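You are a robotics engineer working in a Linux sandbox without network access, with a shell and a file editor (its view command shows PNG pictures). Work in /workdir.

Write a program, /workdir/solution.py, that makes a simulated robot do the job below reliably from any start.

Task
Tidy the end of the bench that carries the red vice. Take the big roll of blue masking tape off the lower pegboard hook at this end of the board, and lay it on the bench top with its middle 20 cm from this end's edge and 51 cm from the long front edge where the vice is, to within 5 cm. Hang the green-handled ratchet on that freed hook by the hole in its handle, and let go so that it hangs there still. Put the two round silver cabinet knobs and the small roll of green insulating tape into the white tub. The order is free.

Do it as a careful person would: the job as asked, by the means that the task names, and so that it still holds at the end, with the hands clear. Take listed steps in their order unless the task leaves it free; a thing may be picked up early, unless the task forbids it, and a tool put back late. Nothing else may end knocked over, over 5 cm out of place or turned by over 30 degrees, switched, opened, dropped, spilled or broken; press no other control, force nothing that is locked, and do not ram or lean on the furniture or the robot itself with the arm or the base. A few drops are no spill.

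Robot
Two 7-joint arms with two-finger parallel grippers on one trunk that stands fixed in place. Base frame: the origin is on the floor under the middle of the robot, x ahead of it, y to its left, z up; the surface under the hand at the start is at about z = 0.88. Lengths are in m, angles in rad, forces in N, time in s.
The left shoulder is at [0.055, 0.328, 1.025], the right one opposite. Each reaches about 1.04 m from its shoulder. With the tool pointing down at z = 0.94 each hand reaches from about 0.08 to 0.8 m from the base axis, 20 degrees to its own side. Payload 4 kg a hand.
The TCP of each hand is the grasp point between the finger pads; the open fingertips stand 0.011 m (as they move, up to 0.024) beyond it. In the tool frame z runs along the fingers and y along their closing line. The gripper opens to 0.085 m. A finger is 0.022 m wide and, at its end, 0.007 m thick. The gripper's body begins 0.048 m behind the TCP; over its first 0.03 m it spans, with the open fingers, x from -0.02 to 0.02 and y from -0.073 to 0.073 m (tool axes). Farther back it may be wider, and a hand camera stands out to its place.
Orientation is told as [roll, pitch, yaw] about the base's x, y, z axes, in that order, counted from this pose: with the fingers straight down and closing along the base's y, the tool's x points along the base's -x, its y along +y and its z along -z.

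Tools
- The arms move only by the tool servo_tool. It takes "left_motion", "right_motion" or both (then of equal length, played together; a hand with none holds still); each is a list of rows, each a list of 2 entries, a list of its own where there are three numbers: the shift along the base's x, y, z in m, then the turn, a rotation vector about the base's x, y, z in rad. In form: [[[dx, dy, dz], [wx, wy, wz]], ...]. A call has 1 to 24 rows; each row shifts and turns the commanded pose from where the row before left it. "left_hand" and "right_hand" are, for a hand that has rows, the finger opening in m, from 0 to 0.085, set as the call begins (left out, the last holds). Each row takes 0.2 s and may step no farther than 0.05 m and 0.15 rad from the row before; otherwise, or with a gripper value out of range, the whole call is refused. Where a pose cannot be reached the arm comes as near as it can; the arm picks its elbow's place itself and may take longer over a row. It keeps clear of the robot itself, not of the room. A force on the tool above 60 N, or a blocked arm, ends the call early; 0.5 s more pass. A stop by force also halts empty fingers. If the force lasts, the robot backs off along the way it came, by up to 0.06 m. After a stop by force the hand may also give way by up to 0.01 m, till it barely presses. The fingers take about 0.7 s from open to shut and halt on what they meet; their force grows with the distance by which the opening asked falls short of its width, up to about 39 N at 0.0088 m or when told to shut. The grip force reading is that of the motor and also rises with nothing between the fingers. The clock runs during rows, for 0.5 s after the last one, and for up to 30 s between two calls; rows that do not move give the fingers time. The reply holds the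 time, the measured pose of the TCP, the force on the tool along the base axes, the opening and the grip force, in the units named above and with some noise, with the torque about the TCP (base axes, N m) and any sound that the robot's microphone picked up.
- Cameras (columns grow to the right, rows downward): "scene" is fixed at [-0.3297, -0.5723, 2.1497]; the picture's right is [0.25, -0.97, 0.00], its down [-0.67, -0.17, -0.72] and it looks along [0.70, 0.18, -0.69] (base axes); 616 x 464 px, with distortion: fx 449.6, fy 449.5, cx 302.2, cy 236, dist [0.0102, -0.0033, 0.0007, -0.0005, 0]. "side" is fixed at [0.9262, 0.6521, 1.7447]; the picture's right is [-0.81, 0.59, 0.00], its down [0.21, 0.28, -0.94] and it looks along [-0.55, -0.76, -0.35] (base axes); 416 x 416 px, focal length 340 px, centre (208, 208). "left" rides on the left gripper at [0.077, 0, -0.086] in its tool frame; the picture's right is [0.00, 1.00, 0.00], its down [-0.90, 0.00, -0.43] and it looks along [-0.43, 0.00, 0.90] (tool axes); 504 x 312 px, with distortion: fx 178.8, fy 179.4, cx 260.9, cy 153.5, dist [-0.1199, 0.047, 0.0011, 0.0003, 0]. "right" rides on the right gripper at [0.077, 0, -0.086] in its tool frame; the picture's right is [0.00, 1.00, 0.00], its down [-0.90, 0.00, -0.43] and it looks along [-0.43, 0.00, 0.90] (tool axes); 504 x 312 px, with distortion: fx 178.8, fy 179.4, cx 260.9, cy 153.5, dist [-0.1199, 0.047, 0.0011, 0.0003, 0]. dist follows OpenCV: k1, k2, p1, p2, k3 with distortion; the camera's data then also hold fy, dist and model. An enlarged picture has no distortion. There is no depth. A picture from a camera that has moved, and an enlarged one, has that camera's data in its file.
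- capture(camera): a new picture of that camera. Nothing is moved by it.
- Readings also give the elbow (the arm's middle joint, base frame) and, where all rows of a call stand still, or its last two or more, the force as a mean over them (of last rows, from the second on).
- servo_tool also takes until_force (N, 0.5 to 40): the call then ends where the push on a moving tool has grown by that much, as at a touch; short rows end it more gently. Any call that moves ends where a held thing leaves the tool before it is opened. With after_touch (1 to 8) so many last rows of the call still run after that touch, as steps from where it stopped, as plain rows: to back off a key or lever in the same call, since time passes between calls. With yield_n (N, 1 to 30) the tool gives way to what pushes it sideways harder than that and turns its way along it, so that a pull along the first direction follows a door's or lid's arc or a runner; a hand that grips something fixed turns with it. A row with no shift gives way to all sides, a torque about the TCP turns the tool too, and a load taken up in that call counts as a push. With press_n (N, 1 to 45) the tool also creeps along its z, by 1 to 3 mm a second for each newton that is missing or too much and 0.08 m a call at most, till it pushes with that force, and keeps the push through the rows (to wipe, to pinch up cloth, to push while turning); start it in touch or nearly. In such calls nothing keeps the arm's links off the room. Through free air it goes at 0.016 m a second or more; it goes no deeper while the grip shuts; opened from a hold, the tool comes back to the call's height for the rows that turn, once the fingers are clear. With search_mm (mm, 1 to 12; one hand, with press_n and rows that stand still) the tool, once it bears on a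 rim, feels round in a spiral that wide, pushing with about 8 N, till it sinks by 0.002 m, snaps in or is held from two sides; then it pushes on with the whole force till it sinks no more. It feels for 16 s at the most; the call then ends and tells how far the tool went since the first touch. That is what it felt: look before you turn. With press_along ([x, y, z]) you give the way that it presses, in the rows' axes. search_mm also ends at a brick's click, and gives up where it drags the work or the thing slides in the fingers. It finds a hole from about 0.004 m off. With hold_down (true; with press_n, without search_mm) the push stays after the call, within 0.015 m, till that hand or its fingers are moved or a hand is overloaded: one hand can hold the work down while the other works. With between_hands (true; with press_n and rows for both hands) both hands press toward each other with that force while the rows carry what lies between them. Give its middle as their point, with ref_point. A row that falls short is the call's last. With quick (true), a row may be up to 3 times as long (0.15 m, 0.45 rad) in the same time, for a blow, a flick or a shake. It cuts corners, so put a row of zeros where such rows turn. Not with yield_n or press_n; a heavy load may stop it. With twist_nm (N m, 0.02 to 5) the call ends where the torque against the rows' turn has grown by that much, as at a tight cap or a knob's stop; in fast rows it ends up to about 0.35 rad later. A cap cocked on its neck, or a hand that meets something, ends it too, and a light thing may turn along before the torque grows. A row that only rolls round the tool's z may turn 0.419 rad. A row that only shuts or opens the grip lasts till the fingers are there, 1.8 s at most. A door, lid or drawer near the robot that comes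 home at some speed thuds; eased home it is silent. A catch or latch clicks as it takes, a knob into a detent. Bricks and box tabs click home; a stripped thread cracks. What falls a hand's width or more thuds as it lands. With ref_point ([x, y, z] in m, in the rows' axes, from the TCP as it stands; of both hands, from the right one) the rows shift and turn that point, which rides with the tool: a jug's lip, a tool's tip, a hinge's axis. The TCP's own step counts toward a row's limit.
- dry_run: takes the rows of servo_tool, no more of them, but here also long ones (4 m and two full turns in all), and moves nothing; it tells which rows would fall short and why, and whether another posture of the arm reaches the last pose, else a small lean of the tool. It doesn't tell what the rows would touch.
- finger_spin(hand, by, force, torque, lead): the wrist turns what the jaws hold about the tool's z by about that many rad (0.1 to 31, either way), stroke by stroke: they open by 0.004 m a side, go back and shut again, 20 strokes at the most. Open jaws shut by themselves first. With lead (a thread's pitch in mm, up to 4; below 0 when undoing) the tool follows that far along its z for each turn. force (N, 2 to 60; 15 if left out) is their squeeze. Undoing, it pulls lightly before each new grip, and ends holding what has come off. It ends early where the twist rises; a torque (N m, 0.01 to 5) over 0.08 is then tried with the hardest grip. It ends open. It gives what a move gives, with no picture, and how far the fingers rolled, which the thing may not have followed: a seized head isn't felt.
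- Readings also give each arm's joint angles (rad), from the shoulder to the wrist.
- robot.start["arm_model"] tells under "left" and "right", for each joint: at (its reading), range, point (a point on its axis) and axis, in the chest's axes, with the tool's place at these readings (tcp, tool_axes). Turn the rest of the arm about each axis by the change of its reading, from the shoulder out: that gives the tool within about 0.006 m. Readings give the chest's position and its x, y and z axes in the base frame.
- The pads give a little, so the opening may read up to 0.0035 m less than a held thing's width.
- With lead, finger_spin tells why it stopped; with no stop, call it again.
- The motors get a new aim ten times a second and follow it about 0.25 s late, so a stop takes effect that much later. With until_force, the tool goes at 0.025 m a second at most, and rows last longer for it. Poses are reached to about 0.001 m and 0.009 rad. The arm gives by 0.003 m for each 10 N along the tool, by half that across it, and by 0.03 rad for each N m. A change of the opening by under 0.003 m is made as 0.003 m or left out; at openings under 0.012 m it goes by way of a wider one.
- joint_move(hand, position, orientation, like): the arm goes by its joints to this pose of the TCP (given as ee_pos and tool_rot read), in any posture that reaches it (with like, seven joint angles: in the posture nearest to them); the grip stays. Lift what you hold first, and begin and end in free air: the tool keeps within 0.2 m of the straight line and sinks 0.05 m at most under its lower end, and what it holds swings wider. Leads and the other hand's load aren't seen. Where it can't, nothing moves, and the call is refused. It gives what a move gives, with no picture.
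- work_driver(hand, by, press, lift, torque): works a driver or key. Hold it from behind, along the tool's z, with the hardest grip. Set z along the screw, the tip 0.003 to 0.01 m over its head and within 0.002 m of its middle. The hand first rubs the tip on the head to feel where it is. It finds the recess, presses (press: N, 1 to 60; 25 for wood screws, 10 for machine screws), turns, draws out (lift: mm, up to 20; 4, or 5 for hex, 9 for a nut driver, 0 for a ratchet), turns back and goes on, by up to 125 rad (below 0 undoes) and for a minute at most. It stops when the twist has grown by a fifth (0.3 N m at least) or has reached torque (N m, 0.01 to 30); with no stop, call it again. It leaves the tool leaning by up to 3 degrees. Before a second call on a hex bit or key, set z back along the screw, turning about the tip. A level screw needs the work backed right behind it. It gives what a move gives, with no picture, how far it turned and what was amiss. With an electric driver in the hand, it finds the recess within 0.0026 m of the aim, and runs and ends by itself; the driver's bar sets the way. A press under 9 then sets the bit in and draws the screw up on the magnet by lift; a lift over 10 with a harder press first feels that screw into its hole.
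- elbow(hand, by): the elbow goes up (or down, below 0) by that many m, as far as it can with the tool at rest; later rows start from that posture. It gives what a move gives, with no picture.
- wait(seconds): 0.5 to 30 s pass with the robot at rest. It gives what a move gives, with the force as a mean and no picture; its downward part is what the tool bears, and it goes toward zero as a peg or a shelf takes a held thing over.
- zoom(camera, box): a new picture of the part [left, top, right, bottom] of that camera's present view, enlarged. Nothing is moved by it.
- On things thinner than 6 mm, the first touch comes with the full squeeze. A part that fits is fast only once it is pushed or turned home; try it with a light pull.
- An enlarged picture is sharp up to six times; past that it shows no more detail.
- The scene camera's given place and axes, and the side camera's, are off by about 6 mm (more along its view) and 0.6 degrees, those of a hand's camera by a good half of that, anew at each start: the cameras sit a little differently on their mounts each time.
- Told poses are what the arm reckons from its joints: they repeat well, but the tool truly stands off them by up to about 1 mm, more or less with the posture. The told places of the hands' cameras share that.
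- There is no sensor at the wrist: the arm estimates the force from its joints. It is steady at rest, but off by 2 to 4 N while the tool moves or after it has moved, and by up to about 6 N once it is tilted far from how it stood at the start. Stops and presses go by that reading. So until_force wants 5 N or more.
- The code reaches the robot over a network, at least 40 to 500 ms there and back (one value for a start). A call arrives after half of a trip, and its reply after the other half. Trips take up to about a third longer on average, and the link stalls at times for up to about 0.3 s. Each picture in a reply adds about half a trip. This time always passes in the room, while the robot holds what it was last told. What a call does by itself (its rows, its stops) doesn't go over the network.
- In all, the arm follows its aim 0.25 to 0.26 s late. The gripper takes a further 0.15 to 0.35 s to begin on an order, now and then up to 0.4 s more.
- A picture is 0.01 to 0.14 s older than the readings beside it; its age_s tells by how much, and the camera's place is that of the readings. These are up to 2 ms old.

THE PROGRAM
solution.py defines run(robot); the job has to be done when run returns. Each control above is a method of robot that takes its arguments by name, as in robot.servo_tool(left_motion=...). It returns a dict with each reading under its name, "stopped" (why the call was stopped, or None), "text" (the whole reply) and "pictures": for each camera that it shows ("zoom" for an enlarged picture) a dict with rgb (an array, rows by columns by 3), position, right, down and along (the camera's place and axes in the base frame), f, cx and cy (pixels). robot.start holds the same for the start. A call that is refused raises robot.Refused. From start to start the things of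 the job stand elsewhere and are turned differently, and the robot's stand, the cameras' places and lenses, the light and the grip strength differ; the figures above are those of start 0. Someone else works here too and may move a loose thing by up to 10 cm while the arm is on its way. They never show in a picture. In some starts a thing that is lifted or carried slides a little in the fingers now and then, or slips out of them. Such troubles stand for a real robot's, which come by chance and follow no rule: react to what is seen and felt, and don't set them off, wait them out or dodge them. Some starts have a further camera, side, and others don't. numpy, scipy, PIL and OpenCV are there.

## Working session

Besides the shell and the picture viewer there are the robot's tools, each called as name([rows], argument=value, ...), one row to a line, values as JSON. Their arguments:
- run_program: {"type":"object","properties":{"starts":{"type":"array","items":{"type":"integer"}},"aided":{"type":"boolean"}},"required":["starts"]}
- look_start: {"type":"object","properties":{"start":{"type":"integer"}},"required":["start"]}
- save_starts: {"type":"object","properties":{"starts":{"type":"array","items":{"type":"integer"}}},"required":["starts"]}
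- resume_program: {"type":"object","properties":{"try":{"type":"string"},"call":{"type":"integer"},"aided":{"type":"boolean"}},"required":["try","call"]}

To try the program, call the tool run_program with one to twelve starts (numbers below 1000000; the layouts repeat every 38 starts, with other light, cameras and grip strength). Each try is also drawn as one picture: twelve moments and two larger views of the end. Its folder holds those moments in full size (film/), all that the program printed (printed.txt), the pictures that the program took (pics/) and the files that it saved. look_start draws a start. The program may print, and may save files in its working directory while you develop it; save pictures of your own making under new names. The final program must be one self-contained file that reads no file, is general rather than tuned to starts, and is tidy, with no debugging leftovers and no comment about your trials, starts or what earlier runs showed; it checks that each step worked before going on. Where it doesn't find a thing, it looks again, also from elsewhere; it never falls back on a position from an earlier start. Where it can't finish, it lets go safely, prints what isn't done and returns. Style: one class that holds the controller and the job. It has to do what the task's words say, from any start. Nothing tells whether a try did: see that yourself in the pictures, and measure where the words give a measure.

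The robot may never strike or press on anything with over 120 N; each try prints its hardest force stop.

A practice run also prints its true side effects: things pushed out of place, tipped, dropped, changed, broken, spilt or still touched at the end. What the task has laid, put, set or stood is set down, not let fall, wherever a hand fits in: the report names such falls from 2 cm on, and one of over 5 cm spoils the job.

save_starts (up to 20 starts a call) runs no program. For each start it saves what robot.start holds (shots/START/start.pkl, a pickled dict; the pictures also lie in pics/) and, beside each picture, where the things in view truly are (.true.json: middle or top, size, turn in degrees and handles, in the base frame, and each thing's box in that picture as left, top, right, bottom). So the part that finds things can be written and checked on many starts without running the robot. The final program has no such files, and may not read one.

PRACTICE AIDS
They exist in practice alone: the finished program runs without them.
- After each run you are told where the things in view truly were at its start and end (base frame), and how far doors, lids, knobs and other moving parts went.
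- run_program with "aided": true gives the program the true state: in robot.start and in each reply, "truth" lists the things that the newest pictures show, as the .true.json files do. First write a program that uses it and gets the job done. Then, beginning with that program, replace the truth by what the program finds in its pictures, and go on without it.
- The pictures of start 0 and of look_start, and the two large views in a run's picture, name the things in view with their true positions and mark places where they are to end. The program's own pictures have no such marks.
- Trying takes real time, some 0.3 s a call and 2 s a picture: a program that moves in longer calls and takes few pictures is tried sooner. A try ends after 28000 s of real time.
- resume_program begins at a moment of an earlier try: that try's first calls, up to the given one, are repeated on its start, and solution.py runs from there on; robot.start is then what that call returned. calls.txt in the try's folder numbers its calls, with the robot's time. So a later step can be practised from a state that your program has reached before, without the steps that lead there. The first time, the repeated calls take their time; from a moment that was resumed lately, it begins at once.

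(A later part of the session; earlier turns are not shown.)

```bash
cd /workdir && sed -n 420,830p main.py
```

```text
        best = (np.inf, None)
        for stops in routes():
            poses = way(self.aim, *stops, step=0.02)
            flaw = 0.005 * sum(not reachable(p, 0.01) for p in poses)
            if flaw < best[0]:
                flaw += max(0, wanted - gaps(np.array(poses), points, obstacles).min())
                best = min(best, (flaw, stops), key=lambda route: route[0])
            if flaw == 0:
                break
        self.move(*best[1], opening=opening)
        sag = elbow_up(self.aim)[0][2] - self.reading['right_elbow'][2]
        if sag > 0.05:
            self.reading = self.robot.elbow(hand='right', by=float(sag))

    def unwind(self):
        """Brings the arm into its elbow-up posture, high over the middle of the work."""
        home = tool_pose((0.42, -0.38, BENCH + 0.28), TO_BOARD)
        if self.corner is not None:
            self.travel(home)
        ahead = float(bearing(home[:3, 3]))
        self.reading = self.robot.joint_move(
            hand='right', position=home[:3, 3].tolist(),
            orientation=Rotation.from_matrix(home[:3, :3] * (-1, 1, -1)).as_euler('xyz').tolist(),
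            like=[ahead, 0.2, 0, 1.4, 0, 1.6, TO_BOARD - ahead])
        self.aim = self.tool()

    # ---------------------------------------------------------------- sight

    @staticmethod
    def camera_pose(picture):
        result = np.eye(4)
        result[:3] = np.column_stack([picture[key] for key in ('right', 'down', 'along', 'position')])
        return result

    def look(self, target, zoom):
        """An enlarged picture of the hand's camera around the target."""
        lens = self.lens
        local = apply(inv(self.tool() @ self.lens_pose @ self.mount), [target])
        matrix = np.array([[lens['f'], 0, lens['cx']], [0, lens.get('fy', lens['f']), lens['cy']], [0, 0, 1.0]])
        distortion = np.array(lens.get('dist', np.zeros(5)), float)
        pixel = cv2.projectPoints(local, np.zeros(3), np.zeros(3), matrix, distortion)[0]
        size = np.array(lens['rgb'].shape[1::-1])
        half = size // (2 * zoom)
        middle = np.clip(pixel.ravel(), half, size - half).astype(int)
        box = np.r_[middle - half, middle + half].astype(int).tolist()
        picture = self.robot.zoom(camera='right', box=box)['pictures']['zoom']
        cover = [(self.tool(), solid) for solid in fingers(self.reading['right_opening'])]
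        if self.held:
            cover += [(self.tool() @ inv(self.held[1]), solid) for solid in SOLIDS[self.held[0]]]
        told = self.camera_pose(picture)
        return {'rgb': picture['rgb'], 'f': picture['f'], 'centre': np.array([picture['cx'], picture['cy']]),
                'told': told, 'camera': told @ self.mount, 'cover': cover}

    def look_from(self, tool, target, zoom):
        self.travel(tool)
        return self.look(target, zoom)

    def colours(self, view, blur=0.7):
        smooth = cv2.GaussianBlur(view['rgb'].astype(np.float32), (0, 0), blur)
        return (np.log(smooth + 6) - self.cast).astype(np.float32)

    def uncovered(self, view):
        """One where neither the hand, its load nor the furniture stands in the picture."""
        mask = np.ones(view['rgb'].shape[:2], np.float32)
        for frame, solid in view['cover'] + [(pose(self.corner), solid) for solid in FURNITURE[:-1]]:
            points = apply(frame, skin([solid], 0.03))
            points = points[apply(inv(view['camera']), points)[:, 2] > 0.02]
            if len(points) > 2:
                cv2.fillConvexPoly(mask, cv2.convexHull(project(view, points).astype(np.int32)), 0)
        return cv2.erode(mask, np.ones((7, 7)))

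    def match(self, views, kind, frame, span, cell, angles=(0.0,), count=1):
        """The best (score, pose) pairs of a thing lying in the frame's xy plane, within span of its origin."""
        margin = int(np.ceil(RADIUS[kind] / cell))
        nx, ny = (int(np.ceil(s / cell)) + margin for s in np.broadcast_to(span, 2))
        x, y = np.meshgrid(np.arange(-nx, nx + 1) * cell, np.arange(-ny, ny + 1) * cell)
        maps = {layer[:2]: [0, 0] for layer in LOOKS[kind]}
        for view in views:
            pixel = norm(view['camera'][:3, 3] - frame[:3, 3]) / view['f']
            colours, mask = self.colours(view, max(0.7, 0.35 * cell / pixel)), self.uncovered(view)
            for (name, height), sums in maps.items():
                points = apply(frame, np.dstack([x, y, np.full_like(x, height)]))
                facing = (unit(points - view['camera'][:3, 3]) @ frame[:3, 2]) ** 12
                weight = facing * cv2.erode(sample(view, mask, points), np.ones((3, 3)))
                sums[0] += weight * cue(sample(view, colours, points), name, cell)
                sums[1] += weight

        def correlate(image, kernel):
            full = cv2.filter2D(image.astype(np.float32), -1, kernel.astype(np.float32))
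            return full[margin:-margin, margin:-margin]

        near = np.s_[ny - margin:ny + margin + 1, nx - margin:nx + margin + 1]
        scores = []
        for angle in angles:
            spun = (x[near] + 1j * y[near]) * np.exp(-1j * angle)
            scores.append(0)
            for name, height, share, outline, sizes in LOOKS[kind]:
                total, weight = maps[name, height]
                mean, kernel = total / (weight + 1e-4), template(outline, sizes, spun.real, spun.imag, cell)
                if name == 'edge':
                    kernel = kernel * np.exp(2j * angle)
                elif name == 'parallax':
                    mean = ramp(np.sqrt(abs(mean.imag - mean.real ** 2)), 0.04, 0.12)
                fit = correlate(mean.real, kernel.real) + (name == 'edge' and correlate(mean.imag, kernel.imag))
                seen = correlate(weight / (weight + 1e-4), abs(kernel))
                scores[-1] += share * fit / np.maximum(seen, 0.6 * abs(kernel).sum())
        best, which = np.max(scores, axis=0), np.argmax(scores, axis=0)
        x, y = x[margin:-margin, margin:-margin], y[margin:-margin, margin:-margin]
        found = []
        for _ in range(count):
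            at = np.unravel_index(best.argmax(), best.shape)
            found.append((best[at], frame @ pose((x[at], y[at], 0), angles[which[at]] * UP)))
            best[np.hypot(x - x[at], y - y[at]) < 0.028] = -1
        return found

    def refine(self, views, kind, guess, span=0.012):
        """The score and the exact pose of a thing that lies about at the guess."""
        if kind not in SYMMETRY:
            return self.match(views, kind, guess, span, 0.001)[0]
        guess = self.match(views, kind, guess, span, 0.002, np.arange(-3, 4) * 0.04)[0][1]
        return self.match(views, kind, guess, 0.002, 0.001, np.arange(-2, 3) * 0.012)[0]

    @staticmethod
    def trace(views, frame, strokes, span):
        """Shifts the frame until its strokes, and their mirror images, lie on edges.

        The span is across, upward and in depth as seen. Gives the edges' strength and the shifted frame."""
        lines = [np.linspace(a, b, 2 + int(norm(np.subtract(b, a)) / 0.0008)) * (side, 1, 1)
                 for stroke in strokes for a, b in zip(stroke, stroke[1:]) for side in (-1, 1)]
        starts, ends = np.vstack([line[:-1] for line in lines]), np.vstack([line[1:] for line in lines])
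        ray = unit(frame[:3, 3] - np.mean([view['camera'][:3, 3] for view in views], axis=0))
        basis = np.array([frame[:3, 0], unit(np.cross(ray, frame[:3, 0])), 2.5 * ray])
        span = np.divide(span, (1, 1, 2.5))
        for step, blur in ((0.0007, 2.0), (0.00025, 1.2), (0.0001, 1.0)):
            shifts = np.array(list(itertools.product(*(np.arange(-s, s + step / 2, step) for s in span)))) @ basis
            strength = 0
            for view in views:
                smooth = cv2.GaussianBlur(view['rgb'].astype(np.float32), (0, 0), blur)
                along = unit(project(view, apply(frame, ends)) - project(view, apply(frame, starts)))
                points = apply(frame, (starts + ends) / 2) + shifts[:, None]
                across = sum(weight[:, None] * sample(view, cv2.Sobel(smooth, cv2.CV_32F, *order) / 8, points)
                             for weight, order in ((along[:, 1], (1, 0)), (-along[:, 0], (0, 1))))
                strength = strength + np.log1p(np.minimum(norm(across, axis=-1), 30) / 2).mean(1) / len(views)
            frame, span = pose(shifts[strength.argmax()]) @ frame, (1.5 * step, 1.5 * step, 2.5 * step)
        return strength.max(), frame

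    def station(self, eye, target, heading=TO_BOARD):
        """The tool's pose that shows the target from eye, in the part of the picture that is free of the hand."""
        along = pose(turn=-heading * UP)[:3, :3] @ unit(np.subtract(target, eye))
        lean, bank = np.arcsin(along[0]) + 0.14, np.arctan2(along[1], -along[2])
        return tool_pose(eye, heading, lean, bank) @ pose(-self.lens_pose[:3, 3])

    def calibrate(self, views):
        """Finds how the camera sits on its mount, and its colour cast, from the wood of the bench top."""
        def on_bench(view, pixels, mount):
            camera = view['told'] @ mount
            rays = np.c_[(pixels - view['centre']) / view['f'], np.ones(len(pixels))] @ camera[:3, :3].T
            return camera[:2, 3] + rays[:, :2] * (BENCH - camera[2, 3]) / rays[:, 2:]

        def mismatch(error):
            mount = pose(error[:3], error[3:])
            return np.concatenate([(on_bench(a, p, mount) - on_bench(b, q, mount)).ravel()
                                   for a, p, b, q in pairs])

        sift, matcher = cv2.SIFT_create(600, contrastThreshold=0.008), cv2.BFMatcher(crossCheck=True)
        features, pairs = [], []
        for view in views:
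            keys, codes = sift.detectAndCompute(cv2.GaussianBlur(view['rgb'][..., 0], (0, 0), 0.8), None)
            if len(keys) > 5:
                features.append((view, np.array([key.pt for key in keys]), codes))
        for (a, p, a_codes), (b, q, b_codes) in itertools.combinations(features, 2):
            i, j = np.array([(m.queryIdx, m.trainIdx) for m in matcher.match(a_codes, b_codes)]).T
            near = norm(on_bench(a, p[i], self.mount) - on_bench(b, q[j], self.mount), axis=1) < 0.025
            if near.sum() > 5:
                pairs.append((a, p[i[near]], b, q[j[near]]))
        if len(pairs) < len(views):
            raise RuntimeError('the bench top is not seen well enough')
        error = np.zeros(6)
        for scale in (0.004, 0.0015, 0.0007):
            error = least_squares(mismatch, error, loss='cauchy', f_scale=scale, x_scale=0.003).x
        self.mount = pose(error[:3], error[3:])
        for view in views:
            view['camera'] = view['told'] @ self.mount
        pixels = np.log(np.vstack([view['rgb'][::4, ::4].reshape(-1, 3) for view in views]) + 6.0)
        warmth = pixels[:, 0] - pixels[:, 2]
        wood = pixels[(warmth > np.median(warmth)) & (pixels[:, 0] > np.median(pixels[:, 0]))]
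        self.cast = np.median(wood - wood[:, :1], axis=0) - (0, -0.36, -0.82)

    def find_corner(self, views):
        """The bench top's corner, from the lines where its wood ends."""
        x, y = np.meshgrid(np.arange(0, 0.9, 0.002), np.arange(-0.65, 0.05, 0.002))
        points = np.dstack([x, y, np.full_like(x, BENCH)])
        maps = np.array([sample(view, self.colours(view), points, np.nan) for view in views])
        seen = np.isfinite(maps).sum(0)
        mean = np.nansum(maps, axis=0) / np.maximum(seen, 1)

        def edge(woodiness, seen):
            profile = np.percentile(woodiness, 75, axis=0)
            profile = np.maximum(profile, profile.max() - 1)
            covered = seen.mean(0) > 0.5
            rise = np.convolve((profile[3:] - profile[:-3]) * (covered[3:] & covered[:-3]), (1, 1, 1), 'same')
            if rise.max() < 0.3:
                raise RuntimeError("the bench's edges are not found")
            return rise.argmax()

        end = edge((mean @ (2, 0, -1))[25:240, :230], seen[25:240, :230, 0] > 0)
        beside_vice = np.s_[:150:-1, end + 105:]
        front = edge((mean @ (1, 0, -1))[beside_vice].T, seen[beside_vice][..., 0].T > 0)
        return np.array([x[0, end] + 0.003, y[-1 - front, 0] - 0.003, BENCH])

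    def find_things(self, views, kinds):
        """Notes what lies on the bench. A thing known to be put away has to be seen there more surely."""
        middle, span = pose(self.corner + (0.342, -0.35, 0)), (0.33, 0.34)
        turn = sum(np.arctan2(tub[1, 0], tub[0, 0]) for tub in self.places('tub'))
        self.things = []
        for kind in kinds:
            sort = sort_of(kind)
            angles = turn + np.arange(0, SYMMETRY.get(kind, 0.01), 0.1) - np.pi / 2
            cell, count = (0.002, 10) if sort == 'knob' else (0.004, 2)
            rough = self.match(views, kind, middle, span, cell, angles, count)
            fits = [self.refine(views, kind, place, 0.006) for _, place in rough
                    if not any(self.overlap(kind, place, *thing) for thing in self.things)]
            for score, place in sorted(fits, key=lambda fit: -fit[0]):
                if any(self.overlap(kind, place, *thing) for thing in self.things):
                    continue
                if score > MATCH[kind] + 0.1 and not self.missing(sort):
                    self.forget(sort)
                if score > MATCH[kind] and self.missing(sort):
                    self.things.append((kind, place))

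    def forget(self, kind):
        """Gives up the belief that one thing of this kind is put away."""
        if kind == 'ratchet':
            self.hung = None
        elif self.stowed(kind):
            del self.in_tub[[other for other, _ in self.in_tub].index(kind)]

    def search_tub(self):
        """Notes where the tub stands and what it holds, looking from further places while something is missing."""
        tub, views = self.the('tub'), []
        for x, y in ((0, 0), (-0.08, 0.1), (0.04, 0.13), (-0.12, -0.06)):
            stations = [self.station(tub[:3, 3] + (x - back, y, EYE_HEIGHT), tub[:3, 3], heading)
                        for back in np.arange(0, 0.4, 0.03) for heading in (TO_BOARD, -0.8, 0)]
            views.append(self.look_from(next(filter(reachable, stations), stations[-1]), tub[:3, 3], 3))
            score, seen = self.refine(views, 'tub', tub)
            if score < MATCH['tub']:
                raise RuntimeError('the tub is not where it was seen before')
            tub[:], self.in_tub = seen, []
            for kind, span in (('tape', (0.034, 0.024)), ('knob', (0.048, 0.038)), ('fallen knob', (0.048, 0.038))):
                for score, place in self.match(views, kind, tub @ pose(TUB_FLOOR * UP), span, 0.001, count=4):
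                    spot = inv(tub) @ place
                    new = not any(self.overlap(kind, spot, *thing) for thing in self.in_tub)
                    if new and score > MATCH[kind] and self.missing(sort_of(kind)):
                        self.in_tub.append((sort_of(kind), spot))
            if not any(map(self.missing, FOOTPRINTS)):
                return

    @staticmethod
    def overlap(kind, place, other, other_place):
        """Whether a find is only a part of another thing, or of what the tub holds."""
        local = apply(inv(other_place) @ place, [(0, 0, 0.008)])
        if other == 'tub':
            return (abs(local[0, :2]) < (0.075, 0.061)).all()
        return min(distance(local, solid)[0] for solid in SOLIDS[other]) < 0.008

    def look_around(self, stations):
        """Pictures of the bench from those of the stations where the hand and its load have room."""
        views = []
        for x, y, dx, dy, heading in stations:
            target = (x + dx, y + dy, BENCH)
            tool = self.station((x, y, BENCH + EYE_HEIGHT), target, heading)
            if self.corner is None:
                self.move(tool)
            elif gaps(tool[None], body(self.opening, self.held), self.obstacles()).min() > 0.015:
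                self.travel(tool)
            else:
                continue
            views.append(self.look(target, 2))
        return views

    def survey(self):
        """Looks over this end of the bench, and again from elsewhere if something is missing."""
        views = []
        for stations, kinds in ((STATIONS, COUNTS), (MORE_STATIONS, [*COUNTS, 'fallen knob'])):
            views += self.look_around(stations)
            if self.corner is None:
                self.calibrate(views)
                self.corner = self.find_corner(views)
            self.find_things(views, kinds)
            if self.places('tub') and any(map(self.missing, FOOTPRINTS)):
                self.search_tub()
            if not any(self.missing(kind) for kind in COUNTS if kind != 'roll' or self.roll_down):
                return

    # ---------------------------------------------------------------- planning

    def places(self, kind):
        return [place for other, place in self.things if sort_of(other) == kind]

    def stowed(self, kind):
        return [other for other, _ in self.in_tub].count(kind)

    def holding(self, kind):
        return self.held is not None and self.held[0] == kind

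    def missing(self, kind):
        put_away = self.hung is not None if kind == 'ratchet' else self.stowed(kind)
        return len(self.places(kind)) + self.holding(kind) + put_away < COUNTS[kind]

    def the(self, kind):
        if not self.places(kind):
            raise RuntimeError(f'the {kind} is not found')
        return self.places(kind)[0]

    def obstacles(self, but=None, inside=False):
        """(pose, solid) of the furniture and of all known things, but for the one at this pose.

        The tub is one block, unless the hand is to go inside it."""
        things = self.things + ([] if self.hung is None else [('ratchet', self.hung)])
        things += [(kind, self.the('tub') @ spot) for kind, spot in self.in_tub if inside]
        solids = SOLIDS | {'tub': TUB_WALLS} if inside else SOLIDS
        return ([(pose(self.corner), solid) for solid in FURNITURE]
                + [(place, solid) for kind, place in things if place is not but for solid in solids[kind]])

    @staticmethod
    def holds(kind):
        """The ways to hold a thing, as poses of the tool in its frame."""
        leans, width, grips = {
            'tape': ((0, 0.2, -0.2, 0.35, -0.35, 0.6, -0.6, 0.85, 1.05), 0.017, [(0, 0.022, 0), (0, -0.022, 0)]),
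            'roll': ((0.3, 0), 0.018, [(0, 0.047, 0), (0, -0.047, 0)]),
            'knob': ((0, 0.2, -0.2, 0.4, -0.4, 0.75, 1.05), 0.032, [(0, 0, 0)]),
            'ratchet': ((0, 0.3, -0.3, 0.55, 0.8, 1.05), 0.016, [(0.0275, 0, 0), (0.0275, 0, np.pi)]),
        }[kind]
        ring = kind in ('tape', 'roll')
        return [pose((x, y, ring * np.clip(0.015 * abs(lean), 0.005, 0.011)), heading * UP)
                @ backed(tool_pose((0.01 * np.sin(lean), 0, 0.011 * abs(np.sin(lean))), 0, lean), fingertip(width))
                for lean in leans for x, y, heading in grips]

    @staticmethod
    def turned(place, count=24):
        return [place @ pose(turn=angle * UP) for angle in np.arange(count) * 2 * np.pi / count]

    def rank(self, options, hold, opening, load, obstacles, keep=12):
        """(cost, place, way out) for the best of the options (place, cost) that the hand and its load have room at.

        Ever fewer of them are checked ever more finely."""
        places, costs = zip(*options)
        hand = opening, (load, hold) if load else None
        tools = np.array(places) @ hold
        near = [(frame, solid) for frame, solid in obstacles
                if distance(apply(inv(frame), tools[:, :3, 3]), solid).min() < 0.3]
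        twist = wrap(np.arctan2(tools[:, 1, 0], tools[:, 0, 0]) - bearing(tools[:, :3, 3].T)) + 0.8
        costs = costs + 0.02 * twist ** 2 + 0.6 * (1 + tools[:, 2, 2])
        for failed in self.failed:
            costs += 2 * (norm((tools - failed)[:, :3, 3], axis=1) < 0.015) * (tools[:, :3, 0] @ failed[:3, 0] > 0.9)
        order = np.argsort(costs + crowding(gaps(tools, body(*hand), near)).sum(1))
        ways = ((0, i, out, extra) for i in order if reachable(tools[i])
                for out, extra in ways_out(tools[i], load) if reachable(pose(out[1]) @ tools[i], 0.008))
        plans = list(itertools.islice(ways, 320))
        for grain, steps in ((1, 4), (0.35, 10)):
            points, checked = body(*hand, grain), []
            for _, i, out, extra in plans:
                shifts = *np.linspace(0, out[0], steps), *np.linspace(*out, steps)[1:]
                room = gaps(np.array([pose(shift) for shift in shifts]) @ tools[i], points, near).min(0)
                if room.min() > -0.005:
                    checked.append((costs[i] + extra + crowding(room).sum(), i, out, extra))
            plans = sorted(checked, key=lambda plan: plan[0])[:keep]
        return [(cost, places[i], out) for cost, i, out, _ in plans]

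    def overhang(self, tub):
        """How closely the furniture hangs over each spot of the tub."""
        columns = [[(spot.real, spot.imag, z) for z in np.arange(0.05, 0.25, 0.01)] for spot in TUB_SPOTS]
        room = np.min([distance(apply(tub, columns) - self.corner, solid).min(1) for solid in FURNITURE], axis=0)
        return np.minimum(3, np.exp((0.015 - room) / 0.012))

    def open_side(self):
        """Where the tub stands under the furniture: a frame inside it that faces the wall to draw it out by."""
        if self.tub_drawn or not self.places('tub') or len(self.in_tub) == 3:
            return None
        tub = self.the('tub')
        best = (self.overhang(tub).mean() - 0.4, None)
        for side, inset in zip(self.turned(tub, 4), (0.037, 0.027) * 2):
            drawn = pose(0.04 * side[:3, 0]) @ tub
            room = gaps(drawn[None], skin(SOLIDS['tub'], 0.008), self.obstacles(tub)).min()
            option = (self.overhang(drawn).mean() + 0.2 * crowding(room), side @ pose((inset, 0, 0.015)))
            best = min(best, option, key=lambda choice: choice[0])
        return best[1]

    def tub_places(self, kind):
        """(pose, cost) of good spots in the tub; the cost tells how badly what is still to come then fits in."""
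        def costs_of(thing, filled):
            offsets, radii = np.transpose(FOOTPRINTS[thing])
            discs = TUB_SPOTS[:, None, None] + np.exp(1j * np.arange(12) * np.pi / 6)[:, None] * offsets
            rooms = [0.062 - abs(discs.real), 0.052 - abs(discs.imag)]
            rooms += [abs(discs - spot) - FOOTPRINTS[other][0][1] for other, spot in filled]
            return overhung + sum(crowding((room - radii).min(-1)) for room in rooms).min(1)

        def choices(things, filled, count):
            """(own cost, cost of the things after it, spot) for the first thing."""
            costs = costs_of(things[0], filled)
            for i in np.argsort(costs)[:count]:
                later = choices(things[1:], filled + [(things[0], TUB_SPOTS[i])], 16) if things[1:] else []
                yield costs[i], min((own + rest for own, rest, _ in later), default=0), TUB_SPOTS[i]

        tub = self.the('tub')
        overhung = self.overhang(tub)
        coming = Counter({thing: COUNTS[thing] - self.stowed(thing) for thing in FOOTPRINTS}) - Counter([kind])
        filled = [(other, complex(*spot[:2, 3])) for other, spot in self.in_tub]
        best = sorted(choices([kind, *coming.elements()], filled, 120), key=lambda choice: sum(choice[:2]))[:30]
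        return [(tub @ pose((spot.real, spot.imag, TUB_FLOOR + height)), later + 30 * height)
                for _, later, spot in best for height in RELEASE_HEIGHTS]
```

```bash
cd /workdir && sed -n 830,1240p main.py
```

```text
                for _, later, spot in best for height in RELEASE_HEIGHTS]

    def bench_places(self, angles):
        """Poses all over the part of the bench that lies between the vice and the pegboard."""
        return [pose(self.corner + (x, y, 0), angle * UP) for x in np.arange(0.06, 0.46, 0.035)
                for y in np.arange(-0.58, -0.22, 0.035) for angle in angles]

    def destinations(self, kind):
        """(pose, cost) of the places where a thing of this kind may be set down."""
        if kind == 'ratchet':
            options = [(place, 0.3 * abs(place[0, 0]) + abs(place[0, 3] - 0.5))
                       for place in self.bench_places(np.pi / 2 + np.array((-0.3, 0, 0.3)))]
            obstacles = self.obstacles(*self.places(kind)) + [(pose(self.corner + ROLL_GOAL), *SOLIDS['roll'])]
            plans = self.rank(options, HANGING_HOLD, OPENINGS[kind][0], kind, obstacles, 60)
            if not plans:
                raise RuntimeError('there is no room to lay the ratchet ready')
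            return [(place, cost) for cost, place, _ in plans]
        if kind == 'roll':
            spots = [(pose(self.corner + ROLL_GOAL + (x, y, 0)), 25 * np.hypot(x, y))
                     for x, y in itertools.product((-0.024, -0.012, 0, 0.012, 0.024), repeat=2)]
        else:
            spots = self.tub_places(kind)
        return [(place, cost) for spot, cost in spots for place in self.turned(spot)]

    def plan_put(self, kind, hold, options, source=None, inside=False):
        return self.rank(options, hold, OPENINGS[kind][3], kind, self.obstacles(source, inside))

    def plan_pick(self, kind, place, hold):
        """The ways to take a thing. Where it lies on another thing, only the hand needs room."""
        options = [(stance, 0) for stance in ([place] if kind in SYMMETRY else self.turned(place))]
        obstacles = self.obstacles(place)
        free = gaps(place[None], skin(SOLIDS[kind], 0.004), obstacles).min() > -0.003
        return self.rank(options, hold, OPENINGS[kind][0], kind if free else None, obstacles)

    # ---------------------------------------------------------------- handling

    def spot(self, kind, place):
        """Looks at a thing from where the hand is; gives its pose, or None if it is not there."""
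        view = self.look(place[:3, 3] + 0.015 * UP, 3 if RADIUS[kind] < 0.05 else 2)
        there, beside = self.match([view], kind, place, 0.001, 0.001)[0], self.refine([view], kind, place, 0.03)
        score, seen = beside if beside[0] > there[0] + 0.15 else there
        return seen if score > CLOSE_MATCH[kind] else None

    def confirm(self, kind, place):
        """The exact pose of a thing that should still lie at this place."""
        seen = self.spot(kind, place)
        if seen is None or norm((seen - place)[:3, 3]) > 0.006 or norm(turn_between(place, seen)) > 0.06:
            raise RuntimeError(f'the {kind} is not where it was seen before')
        return seen

    def grasp(self, kind, hold, gate, target):
        """Moves in through the gate with open fingers and shuts them on the thing."""
        opening, least, most, _ = OPENINGS[kind]
        outside = self.aim
        if self.move(gate, target, touch=8) and norm((self.aim - target)[:3, 3]) > 0.003:
            trouble = f'the fingers touched something on their way to the {kind}'
        elif not least < self.set_fingers(0) < most:
            trouble = f'the fingers did not shut on the {kind}'
        else:
            self.held = (sort_of(kind), hold)
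            return
        self.failed.append(target)
        self.set_fingers(opening)
        self.back_out(gate, outside)
        raise RuntimeError(trouble)

    def back_out(self, gate, outside):
        """Goes back outside, through the gate if the hand has passed it."""
        passed = norm((self.aim - outside)[:3, 3]) > norm((gate - outside)[:3, 3])
        self.move(*[gate] * int(passed), outside, step=0.02)

    def pick(self, kind, place, hold, stance, way_out):
        """Takes a thing up; sets it back at once if it is felt to slide."""
        self.travel(pose(way_out[1]) @ stance @ hold, OPENINGS[kind][0])
        stance = self.confirm(kind, stance)
        gate, outside = (pose(shift) @ stance @ hold for shift in way_out)
        self.grasp(kind, hold, gate, stance @ hold)
        self.things = [thing for thing in self.things if thing[1] is not place]
        width = self.reading['right_opening']
        self.back_out(gate, outside)
        if self.reading['right_opening'] < width - 0.0015:
            self.put(stance, way_out)
            raise RuntimeError(f'the {kind} slid in the fingers')

    def fetch(self, kind):
        """Takes a thing from the bench with the hold that leaves most room there and where it is to go.

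        Tells whether that hold suits both places; if none does, it is the one that suits the first."""
        self.set_aside()
        place, holds, options = self.the(kind), self.holds(kind), self.destinations(kind)
        found_as = next(other for other, at in self.things if at is place)
        picks = [self.plan_pick(found_as, place, hold) for hold in holds]
        puts = [self.plan_put(kind, hold, options, place, kind in FOOTPRINTS) for hold in holds]
        here, there = (np.array([plans[0][0] if plans else np.inf for plans in both]) for both in (picks, puts))
        if np.isinf(here.min() + there.min()):
            raise RuntimeError(f'there is no room to move the {kind}')
        direct = (here + there).min() < here.min() + there.min() + 0.8
        best = np.argmin(here + there if direct else here)
        self.pick(found_as, place, holds[best], *picks[best][0][1:])
        return direct

    def put(self, place, way_out, inside=False):
        """Sets the held thing down, on the bench or inside the tub, and notes where it then lies."""
        kind, hold = self.held
        target, floor = place @ hold, BENCH + TUB_FLOOR * inside
        gate, outside = (pose(shift) @ target for shift in way_out)
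        self.travel(outside)
        if inside:
            self.confirm('tub', self.the('tub'))
        self.move(gate, target, pose(-0.004 * UP * (place[2, 3] < floor + 0.001)) @ target, touch=6)
        if (self.tool() @ inv(hold))[2, 3] - floor > 0.017:
            self.failed.append(target)
            self.back_out(gate, outside)
            raise RuntimeError(f'something is in the way of the {kind}')
        self.held = None
        self.set_fingers(max(OPENINGS[kind][3], self.reading['right_opening'] + 0.005))
        self.back_out(gate, outside)
        if inside:
            before = self.stowed(kind)
            self.search_tub()
            if self.stowed(kind) > before:
                return
        elif (seen := self.spot(kind, place)) is not None:
            self.things.append((kind, seen))
            return
        raise RuntimeError(f'the {kind} is not seen where it was set down')

    def set_aside(self):
        """Lays what the hand holds, if anything, on a free part of the bench."""
        if self.held:
            places = np.array(self.bench_places(np.arange(8) * np.pi / 4))
            keep_off = self.obstacles() + [(pose(self.corner + ROLL_GOAL), *SOLIDS['roll'])]
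            room = gaps(places, skin(SOLIDS[self.held[0]], 0.02), keep_off).min(1)
            plans = self.plan_put(*self.held, zip(places, ramp(room, 0.08, 0) + abs(places[:, 0, 3] - 0.42)))
            if not plans:
                raise RuntimeError(f'there is no room to set the {self.held[0]} down')
            self.put(*plans[0][1:])

    def deliver(self, kind):
        """Takes a thing to where it belongs, into the tub or on the bench, or else to where it can be taken anew."""
        if self.holding(kind) or self.fetch(kind):
            plans = self.plan_put(*self.held, self.destinations(kind), inside=kind in FOOTPRINTS)
            if plans:
                self.put(*plans[0][1:], kind in FOOTPRINTS)
        self.set_aside()

    # ---------------------------------------------------------------- the job

    def draw_tub(self):
        """Draws the tub a few centimetres out from under the furniture, with shut fingers inside its wall."""
        self.set_aside()
        tub, side = self.the('tub'), self.open_side()
        options, obstacles = [(place, 0) for place in self.turned(side)], self.obstacles(inside=True)
        plans = [(cost, place @ hold, way_out) for hold in self.holds('knob')
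                 for cost, place, way_out in self.rank(options, hold, 0, None, obstacles)]
        if not plans:
            raise RuntimeError('there is no room to draw the tub out')
        _, target, way_out = min(plans, key=lambda plan: plan[0])
        gate, outside = (pose(shift) @ target for shift in way_out)
        self.travel(outside, 0)
        self.confirm('tub', tub)
        self.tub_drawn = True
        self.move(gate, target, pose(0.045 * side[:3, 0]) @ target, step=0.02, touch=8)
        drawn = pose(max(0, (self.aim - target)[:3, 3] @ side[:3, 0] - 0.01) * side[:3, 0])
        self.back_out(drawn @ gate, drawn @ outside)
        tub[:] = drawn @ tub
        self.search_tub()

    def find_roll(self):
        """The pose of the roll on its hook."""
        middle = self.corner + ROLL_AREA
        for shifts in ROLL_LOOKOUTS:
            views = [self.look_from(tool_pose(middle + shift, TO_BOARD + 0.2, 1.67), middle, 3) for shift in shifts]
            fits = [self.match(views, 'roll', pose(middle + (0, depth, 0), (-np.pi / 2, 0, 0)), 0.025, 0.001)[0]
                    for depth in np.arange(-0.04, -0.01, 0.002)]
            score, place = max(fits, key=lambda fit: fit[0])
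            if score > MATCH['roll']:
                return place
        raise RuntimeError('the roll is not found on its hook')

    def unhook_roll(self):
        """Takes the roll by its near wall, and lifts it along the hook and over its upturned tips."""
        place = self.find_roll()
        grip = tool_pose(place[:3, 3] + (-0.047, 0.0295, -0.0055), TO_BOARD, np.radians(110))
        outside = pose((0, 0.06, 0)) @ grip
        self.travel(outside, OPENINGS['roll'][0])
        self.grasp('roll', inv(place) @ grip, pose((0, 0.03, 0)) @ grip, grip)
        self.roll_down = True
        lifts = (0, 0.004, 0.0075), (-0.002, 0.032, 0.0125), (-0.004, 0.042, 0.0365), (-0.004, 0.117, 0.0385)
        if self.move(*(pose(lift) @ grip for lift in lifts), touch=20):
            self.move(grip, touch=20)
            self.held = None
            self.set_fingers(OPENINGS['roll'][0])
            self.move(outside)
            raise RuntimeError('the roll caught on its hook')

    def roll_laid(self):
        return any(norm(place[:3, 3] - self.corner - ROLL_GOAL) < 0.04 for place in self.places('roll'))

    def lay_roll(self):
        if not self.holding('roll') and not self.places('roll'):
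            self.set_aside()
            self.unwind()
            self.unhook_roll()
        self.deliver('roll')

    def hanging_pick(self):
        """The plan to take the ratchet for hanging, if it lies right for that and clear of the roll's place."""
        place = self.the('ratchet')
        goal = apply(inv(place), [self.corner + ROLL_GOAL + 0.01 * UP])
        clear = self.roll_laid() or min(distance(goal, solid)[0] for solid in SOLIDS['ratchet']) > 0.085
        plans = self.plan_pick('ratchet', place, HANGING_HOLD) if clear and place[1, 0] > 0.85 else []
        return plans[0][1:] if plans and plans[0][0] < 0.9 else None

    def ratchet_ready(self):
        if self.places('ratchet') and not self.holding('roll'):
            return self.hanging_pick() is not None
        return not self.holding('ratchet')

    def over_tip(self, tip, height, slope, swing, offset=(0, 0)):
        """The tool's pose that has the middle of the ratchet's hole this high over the prong's tip.

        The hole's axis rises by slope, and crosses the prong's halfway along the part that is in the hole.
        The ratchet is swung about the prong toward the robot."""
        below = np.clip((height + 0.008) / 2, 0, 0.008)
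        crossing = tip @ pose((0, height - below, 0), (0, swing, 0)) @ pose(turn=(slope - PRONG_SLOPE, 0, 0))
        crossing = crossing[:, [2, 0, 1, 3]] * (-1, -1, 1, 1)
        return crossing @ pose((*offset, below)) @ inv(HOLE) @ self.held[1]

    def stance(self, tip):
        """The slope and swing at which the arm reaches over the prong with the hole best in line with it."""
        stances = sorted(itertools.product(np.radians((62, 60, 58, 56)), np.radians(range(0, 45, 5))),
                         key=lambda stance: stance[1] - 6 * stance[0])
        return next((s for s in stances if reachable(self.over_tip(tip, 0.022, *s), -0.004)), stances[-1])

    def find_prong(self):
        """The frame of the near prong's tip, seen over the held ratchet."""
        area = pose(self.corner + PRONG_AREA, (PRONG_SLOPE, 0, 0))
        stand = self.over_tip(area, 0.01, np.radians(60), self.stance(area)[1]) @ pose((-0.05, 0, -0.055))
        stands = (pose((-back, 0, 0)) @ stand for back in np.arange(0, 0.3, 0.01))
        stand = next((nearer for nearer in stands if reachable(pose((0.05, 0, 0)) @ nearer)), stand)
        for shifts in PRONG_LOOKOUTS:
            views = [self.look_from(pose(shift) @ stand, area[:3, 3] - 0.008 * UP, 6) for shift in shifts]
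            strength, prongs = self.trace(views, area, PRONG_STROKES, (0.007, 0.007, 0.012))
            if strength > 1.3:
                return prongs @ pose((-PRONG_GAP / 2, 0, 0))
        raise RuntimeError("the hook's prongs are not found")

    def find_hole(self):
        """Notes how the ratchet sits in the fingers; gives how far its hole is from where it was."""
        hole = self.tool() @ inv(self.held[1]) @ HOLE
        view = self.look(hole[:3, 3] + 0.005 * hole[:3, 2], 6)
        strength, seen = self.trace([view], hole @ pose(turn=np.pi / 2 * UP), HANDLE_STROKES, (0.006, 0.016, 0.012))
        if strength < 1.5:
            raise RuntimeError("the ratchet's handle is not where it should be in the hand")
        pinch = (self.tool() @ pose((0, 0, 0.016)))[:3, 3]
        swivel = np.cross(unit(hole[:3, 3] - pinch), unit(seen[:3, 3] - pinch))
        seen[:3, :3] = pose(turn=swivel)[:3, :3] @ hole[:3, :3]
        self.held = ('ratchet', HOLE @ inv(seen) @ self.tool())
        return seen[:3, 3] - hole[:3, 3]

    def settle(self, target):
        """Moves to the target and takes out what the arm lacks at the ratchet's hole."""
        self.move(target, step=0.01)
        hole = inv(self.held[1]) @ HOLE
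        self.move(pose((target @ hole - self.tool() @ hole)[:3, 3]) @ self.aim)
        return self.aim @ inv(target)

    def thread(self):
        """Lowers the ratchet's hole over the near prong's tip and down to its bend."""
        tip = self.tip = self.find_prong()
        for offset in AIMS:
            self.find_hole()
            stance = self.stance(tip)
            self.move(backed(self.over_tip(tip, 0.022, *stance), 0.04))
            self.move(self.over_tip(tip, 0.02, *stance, offset), step=0.02)
            self.find_hole()
            lack = self.settle(self.over_tip(tip, 0.013, *stance, offset))
            entered, through = (lack @ self.over_tip(tip, height, *stance, offset) for height in (0.002, -0.009))
            self.move(entered, step=0.003)
            if self.find_hole() @ tip[:3, 1] < 0.003:
                self.move(through, step=0.003)
                if self.seat(*stance):
                    return
            self.move(self.over_tip(tip, 0.022, *stance), step=0.01)
        raise RuntimeError('the hole does not go over the prong')

    def centre_hole(self):
        """Feels for both ends of the hole and goes to their middle; tells whether the prong is between them."""
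        start, along, walls = self.aim, (self.tool() @ inv(self.held[1]))[:3, 0], []
        for reach in (0.012, -0.014):
            if not self.move(pose(reach * along) @ start, step=0.0015, touch=6):
                self.move(start)
                return False
            walls.append((self.aim - start)[:3, 3] @ along)
        self.move(pose(np.mean(walls) * along) @ start)
        return True

    def hole_on_tip(self):
        """Looks at the hole; gives its place in the frame of the prong's tip."""
        self.find_hole()
        return (inv(self.tip) @ self.aim @ inv(self.held[1]) @ HOLE)[:3, 3]

    def seat(self, slope, swing):
        """Lets the ratchet down till its hole sits in the prong's bend; tells whether it got there.

        The way aims a little deep: the ratchet swivels in the fingers, which keeps a light push on the hole."""
        for _ in range(3):
            if not self.centre_hole():
                break
            tip = self.tip @ pose(self.hole_on_tip() * (1, 0, 1))
            stages = (-0.013, slope, swing), (-0.016, np.radians(53), swing / 2), (-BEND - 0.002, HANGING_SLOPE, 0)
            self.move(*(self.over_tip(tip, *stage) for stage in stages), step=0.003, touch=8)
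            height = self.hole_on_tip()[1]
            if height < 0.0035 - BEND:
                return True
            self.move(self.over_tip(tip, height, slope, swing), step=0.005)
        return False

    def check_hanging(self):
        """Waits until two looks from one place show the ratchet at rest on the prong."""
        hole = self.tip @ pose((0, -BEND, 0), (HANGING_SLOPE - PRONG_SLOPE - np.pi / 2, 0, 0))
        place = hole @ pose(turn=np.pi / 2 * UP) @ inv(HOLE)
        for offset in ((-0.05, 0.25, -0.04), (-0.13, 0.24, -0.04)):
            self.travel(tool_pose(self.tip[:3, 3] + offset, TO_BOARD - 2.5 * offset[0], np.pi / 2))
            last = None
            for _ in range(4):
                self.robot.wait(seconds=2)
                view = self.look(place[:3, 3], 2)
                score, seen = self.match([view], 'ratchet', place, 0.06, 0.002, np.arange(-0.3, 0.8, 0.04))[0]
                if score < CLOSE_MATCH['ratchet'] or norm((seen @ HOLE - hole)[:3, 3]) > 0.02:
                    break
                if last is not None and norm((seen - last)[:3, 3]) < 0.003:
                    self.hung = seen
                    return
                last = seen
        raise RuntimeError('the ratchet is not seen hanging still')

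    def hang_ratchet(self):
        self.set_aside()
        if not self.places('roll'):
            raise RuntimeError('the hook is not free')
        if self.places('ratchet') or self.tip is None:
            plan = self.hanging_pick()
            if not plan:
                raise RuntimeError('the ratchet does not lie right to be taken for hanging')
            self.unwind()
            self.pick('ratchet', self.the('ratchet'), HANGING_HOLD, *plan)
            try:
                self.thread()
            except RuntimeError as trouble:
                if self.held:
                    self.move(*(pose((0, y, 0.028)) @ self.aim for y in (0.012, 0.08)), touch=20)
                if self.held or self.tip is None:
                    raise
                print(f'Trouble: {trouble}.')
            self.held = None
            self.set_fingers(0.036)
            self.move(self.aim @ pose((0.012, 0, -0.06)), self.aim @ pose((0.03, 0, -0.1)), step=0.015)
        self.check_hanging()

    def attempt(self, step):
        """Runs a step; tells what it gives, or True if it went wrong."""
        try:
            return step()
        except (RuntimeError, self.robot.Refused) as trouble:
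            print(f'Trouble: {trouble}.')
            return True

    def work(self):
        """Works on the first open goal until a fresh survey shows none, surveying anew after any trouble."""
        goals = {
            'drawing the tub clear of the grinder': (lambda: self.open_side() is None, self.draw_tub),
            'putting the green tape into the tub': (lambda: self.stowed('tape'), lambda: self.deliver('tape')),
            'putting both knobs into the tub': (lambda: self.stowed('knob') == 2, lambda: self.deliver('knob')),
            'laying the ratchet ready': (self.ratchet_ready, lambda: self.deliver('ratchet')),
            'laying the blue roll at its place': (self.roll_laid, self.lay_roll),
            'hanging the ratchet on the hook': (lambda: self.hung is not None, self.hang_ratchet)}
        tries = Counter()

        def open_goals():
            return [name for name, (done, _) in goals.items() if not done()]

        def one_round():
            self.unwind()
            self.survey()
            acted = False
            while names := [name for name in open_goals() if tries[name] < TRIES]:
                name = min(names, key=lambda name: tries[name] // 3)
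                tries[name] += 1
                acted = True
                goals[name][1]()
            return acted

        for _ in range(ROUNDS):
            if not self.attempt(one_round):
                break
        for step in (self.set_aside, self.unwind):
            for _ in range(TRIES):
                if not self.attempt(step):
                    break
        print('Not done: ' + '; '.join(open_goals()) + '.' if open_goals() else 'The job is done.')


def run(robot):
    BenchJob(robot).work()
```

```bash
cd /workdir && cat dev.py mk.py off3.py off4.py ed.py sm.py
```

```text
# ======================= dev only =======================
import pickle, time, traceback
LOG = []; STATE = None; EXPERIMENT = None
def log(*a):
    LOG.append(' '.join(str(x) for x in a))
def f3(p): return '(' + ' '.join('%.4f' % x for x in p) + ')'
def show(T):
    return f3(T[:3, 3]) + ' yaw %.1f' % np.degrees(np.arctan2(T[1, 0], T[0, 0]))
def showt(T):
    return f3(T[:3, 3]) + ' hlb ' + str(np.degrees(tool_angles(T)).round().tolist())
class Dev(BenchJob):
    def __init__(self, robot):
        if 'right' not in robot.start.get('pictures', {}):
            robot.start['pictures'] = robot.capture(camera='right')['pictures']
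        super().__init__(robot); self.views = []; self.states = []
    def follow(self, poses, opening=None, touch=None):
        try: return super().follow(poses, opening, touch)
        finally:
            r = self.reading
            log('  mv t=%.1f' % r['clock'], showt(self.tool()), 'err', ((self.tool() - poses[-1])[:3, 3] * 1000).round(1), 'w', r['right_opening'], 'F', r['right_contact_force'], 'q', np.round(r['right_joint angles'], 1).tolist(), 'el %.2f' % r['right_elbow'][2], (r['stopped'] or '')[:90], r['text'][:300] if norm((self.tool() - poses[-1])[:3, 3]) > 0.012 and not r['stopped'] else '')
    def look(self, target, zoom):
        v = super().look(target, zoom); v['tool'] = self.tool(); v['target'] = np.array(target); self.views.append(v); return v
    def spot(self, kind, place):
        ref = self.refine; out = []
        self.refine = lambda *a: (out.append(ref(*a)), out[-1])[1]
        try: return super().spot(kind, place)
        finally:
            del self.refine; log('SPOT', kind, 'view', len(self.views) - 1, 'score %.2f' % out[0][0], show(out[0][1]), 'shift', ((out[0][1] - place)[:2, 3] * 1000).round(1))
            self.views[-1]['spot'] = (kind, place)
    def survey(self, *a):
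        super().survey(*a); log('SURVEY corner', f3(self.corner), *[k + show(p) for k, p in self.things], 'tub:', [k for k, _ in self.in_tub])
    def find_things(self, views, kinds):
        ref = self.refine; out = []
        self.refine = lambda v, k, *a: (out.append((k, ref(v, k, *a))), out[-1][1])[1]
        try: return super().find_things(views, kinds)
        finally:
            del self.refine; log('SCORES', *[k + str([round(float(r[0]), 2) for kk, r in sorted(out, key=lambda o: -o[1][0]) if kk == k][:3]) for k in kinds])
    def search_tub(self):
        ref = self.match; out = []
        self.match = lambda v, k, *a, **kw: (out.append((k, ref(v, k, *a, **kw))), out[-1][1])[1]
        try: return super().search_tub()
        finally:
            del self.match; log('TUB view', len(self.views) - 1, show(self.the('tub')), *[k + str([round(float(x[0]), 2) for x in r]) for k, r in out[-3:]], [(k, (p[:2, 3] * 1000).round().tolist()) for k, p in self.in_tub])
    def find_roll(self):
        p = super().find_roll(); log('ROLL', f3(p[:3, 3] - self.corner)); return p
    def trace(self, views, frame, strokes, span):
        sc, F = BenchJob.trace(views, frame, strokes, span); log('TRACE', 'prong' if len(views) > 1 else 'cap', 'view', len(self.views) - 1, '%.2f' % sc, f3(F[:3, 3]), 'shift', ((F - frame)[:3, 3] * 1000).round(1)); return sc, F
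    def centre_hole(self):
        a = self.aim; r = super().centre_hole(); log('CAUGHT', r, ((self.aim - a)[:3, 3] @ (a @ inv(self.held[1]))[:3, 0] * 1000).round(1)); return r
    def hole_on_tip(self):
        r = super().hole_on_tip(); log('HOLE', (r * 1000).round(1)); return r
    def check_hanging(self):
        ref = self.match
        def f(*a):
            r = ref(*a); log('HANG view', len(self.views) - 1, 'score %.2f' % r[0][0], 'hole', (((r[0][1] @ HOLE)[:3, 3] - self.tip[:3, 3]) * 1000).round(1), 'swing %.0f' % np.degrees(np.arcsin(-r[0][1][0, 0]))); return r
        self.match = f
        try: return super().check_hanging()
        finally: del self.match
    def snap(self, name):
        st = {k: v for k, v in self.__dict__.items() if k not in ('robot', 'views', 'states', 'lens', 'reading') and not callable(v)}
        self.states.append((name, self.reading['clock'], pickle.loads(pickle.dumps(st)))); log('STEP', name, 't', self.reading['clock'])
for _n in ('draw_tub', 'deliver', 'unhook_roll', 'hang_ratchet', 'put', 'pick', 'thread'):
    def _w(n=_n):
        def f(self, *a):
            self.snap(n + ' ' + ' '.join(x for x in a if isinstance(x, str))); n == 'put' and a[2:] == (True,) and log('AIM', ((inv(self.the('tub')) @ a[0])[:3, 3] * 1000).round()); return getattr(BenchJob, n)(self, *a)
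        return f
    setattr(Dev, _n, _w())
_print = print
def print(*a):
    _print(*a); log('PRINT', *a)
def finish(job):
    job.snap('end')
    open('log.txt', 'w').write('\n'.join(LOG) + '\n')
    pickle.dump({'views': job.views, 'states': job.states, 'mount': job.mount, 'cast': job.cast, 'corner': job.corner}, open('dev.pkl', 'wb'))
def run(robot):
    job = Dev(robot)
    if STATE: job.__dict__.update(pickle.loads(bytes.fromhex(STATE)))
    try: (EXPERIMENT or Dev.work)(job)
    except Exception: print(traceback.format_exc()[-900:])
    finish(job)
# mk.py [run_dir state_index|-] [experiment.py]  -> solution.py
import sys,pickle
src=open('main.py').read()+open('dev.py').read()
a=sys.argv[1:]
if a and a[0].startswith('runs'):
    d=pickle.load(open(a[0]+'/dev.pkl','rb'))
    if len(a)<2: print([(i,s[0],s[1]) for i,s in enumerate(d['states'])]); sys.exit()
    name,t,st=d['states'][int(a[1])]
    calls=[l.split() for l in open(a[0]+'/calls.txt') if l[0].isdigit()]
    print('state',name,t,'-> call',[c[0] for c in calls if float(c[1])<=t+0.25][-1])
    src+='\nSTATE=%r\n'%pickle.dumps(st).hex(); a=a[2:]
for f in a: src+='\n'+open(f).read()
open('solution.py','w').write(src)
# dead zones: displaced things, furniture + tub as obstacles
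import os
os.environ['OMP_NUM_THREADS']=os.environ['OPENBLAS_NUM_THREADS']='1'
from off2 import *
def samples(s,n=10):
    rng=np.random.default_rng(s); j=world(s); out=[]
    for kind,place in list(j.things):
        if kind=='tub': continue
        k=0
        for _ in range(200):
            a=rng.uniform(0,2*np.pi); d=rng.uniform(0.06,0.1)
            p=pose((d*np.cos(a),d*np.sin(a),0))@place@pose(turn=rng.uniform(-.3,.3)*UP)
            rel=p[:3,3]-j.corner
            if rel[0]<0.02 or rel[1]>-0.02: continue
            if gaps(p[None],skin(SOLIDS[kind],0.004),j.obstacles(place)).min()<0.002: continue
            out.append((s,kind,p)); k+=1
            if k==n: break
    return out
def test(a):
    s,kind,p=a; j=world(s); j.things=[t for t in j.things if t[0]=='tub']+[(kind,p)]
    best=(np.inf,None)
    for i,h in enumerate(j.holds(kind)):
        pl=j.plan_pick(kind,p,h)
        if pl: best=min(best,(pl[0][0],i))
        if best[0]<1.5: break
    return s,kind,p,(p[:3,3]-j.corner)[:2],best
if __name__=='__main__':
    S=[x for s in range(38) for x in samples(s,int(sys.argv[1]))] if sys.argv[1].isdigit() else [r[:3] for r in pickle.load(open('dead.pkl','rb')) if r[4][0]>1.5]
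    with Pool(os.cpu_count()) as P: R=P.map(test,S,4)
    if sys.argv[1].isdigit(): pickle.dump(R,open('dead.pkl','wb'))
    for kind in ('tape','knob','ratchet'):
        r=[x for x in R if x[1]==kind]; print(kind,len(r),'none',sum(np.isinf(x[4][0]) for x in r),'tight',sum(1.5<x[4][0]<np.inf for x in r))
    for x in R:
        if x[4][0]>1.5: print(x[0],x[1],x[3].round(3),'yaw %.0f'%np.degrees(np.arctan2(x[2][1,0],x[2][0,0])),'cost %.1f'%x[4][0],x[4][1])
import os
os.environ['OMP_NUM_THREADS']=os.environ['OPENBLAS_NUM_THREADS']='1'
from off2 import *
def test(a):
    s,kind,p=a; j=world(s); j.things=[t for t in j.things if t[0]=='tub']+[(kind,p)]
    pick=min([pl[0][0] for h in j.holds(kind) for pl in [j.plan_pick(kind,p,h)] if pl],default=np.inf)
    res=[]
    spots={'tape':[[q@pose((r,0,z)) for q in j.turned(p,12)] for r,z in ((0.008,0.012),(0.026,0.019))],
           'knob':[[q@pose((0.004,0,0.025)) for q in j.turned(p,6)]],
           'ratchet':[[p@pose((x,0,z)) for x,z in ((-0.085,0.022),(-0.05,0.022),(-0.02,0.022),(0.083,0.032))]]}[kind]
    for sides in spots:
        opts=[(q,0) for sd in sides for q in j.turned(sd)]
        res.append(min([(pl[0][0],i) for i,h in enumerate(j.holds('knob')) for pl in [j.rank(opts,h,0,None,j.obstacles(p))] if pl],default=(np.inf,None)))
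    return '%d %s %s pick %.1f draw %s'%(s,kind,(p[:3,3]-j.corner)[:2].round(3),pick,[(round(float(c),1),i) for c,i in res])
if __name__=='__main__':
    S=[r[:3] for r in pickle.load(open('dead.pkl','rb')) if r[4][0]>1.5]+[(3,'tape',pose((0.691,-0.398,0.88)))]
    with Pool(2) as P:
        for r in P.imap(test,S): print(r)
class Ed:
    def __init__(s,f='main.py'): s.f=f; s.s=open(f).read()
    def rep(s,a,b,n=1):
        assert s.s.count(a)==n,(a,s.s.count(a)); s.s=s.s.replace(a,b)
    def between(s,a,b,new):
        i=s.s.index(a); j=s.s.index(b,i); s.s=s.s[:i]+new+s.s[j:]
    def save(s): open(s.f,'w').write(s.s)
# sm.py run  -> per start: troubles with the step and last moves, last HANG and SURVEY
import sys,glob,re
for d in sorted(glob.glob(f'runs/{sys.argv[1]}_start*'),key=lambda d:int(d.split('start')[1])):
    if len(sys.argv)>2 and d.split('start')[1] not in sys.argv[2:]: continue
    L=open(d+'/log.txt').read().split('\n'); print('==',d.split('_')[1])
    step=mv=''
    for l in L:
        if l.startswith('STEP'): step=l
        if l.startswith('  mv'): mv=l
        if 'Trouble' in l or 'Not done' in l or 'Traceback' in l: print('  ',l[6:],'|',step[5:],'|',re.sub(r' err .* w ',' w ',mv.split(' F ')[0])[5:])
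    h=[l for l in L if l.startswith('HANG')]; s=[l for l in L if l.startswith('SURVEY')]
    print('  ',h[-1][5:] if h else 'NO HANG','| caught',[l[7] for l in L if l.startswith('CAUGHT')],'|',re.sub(r' 0.8800| yaw \S+','',s[-1][7:]))
```

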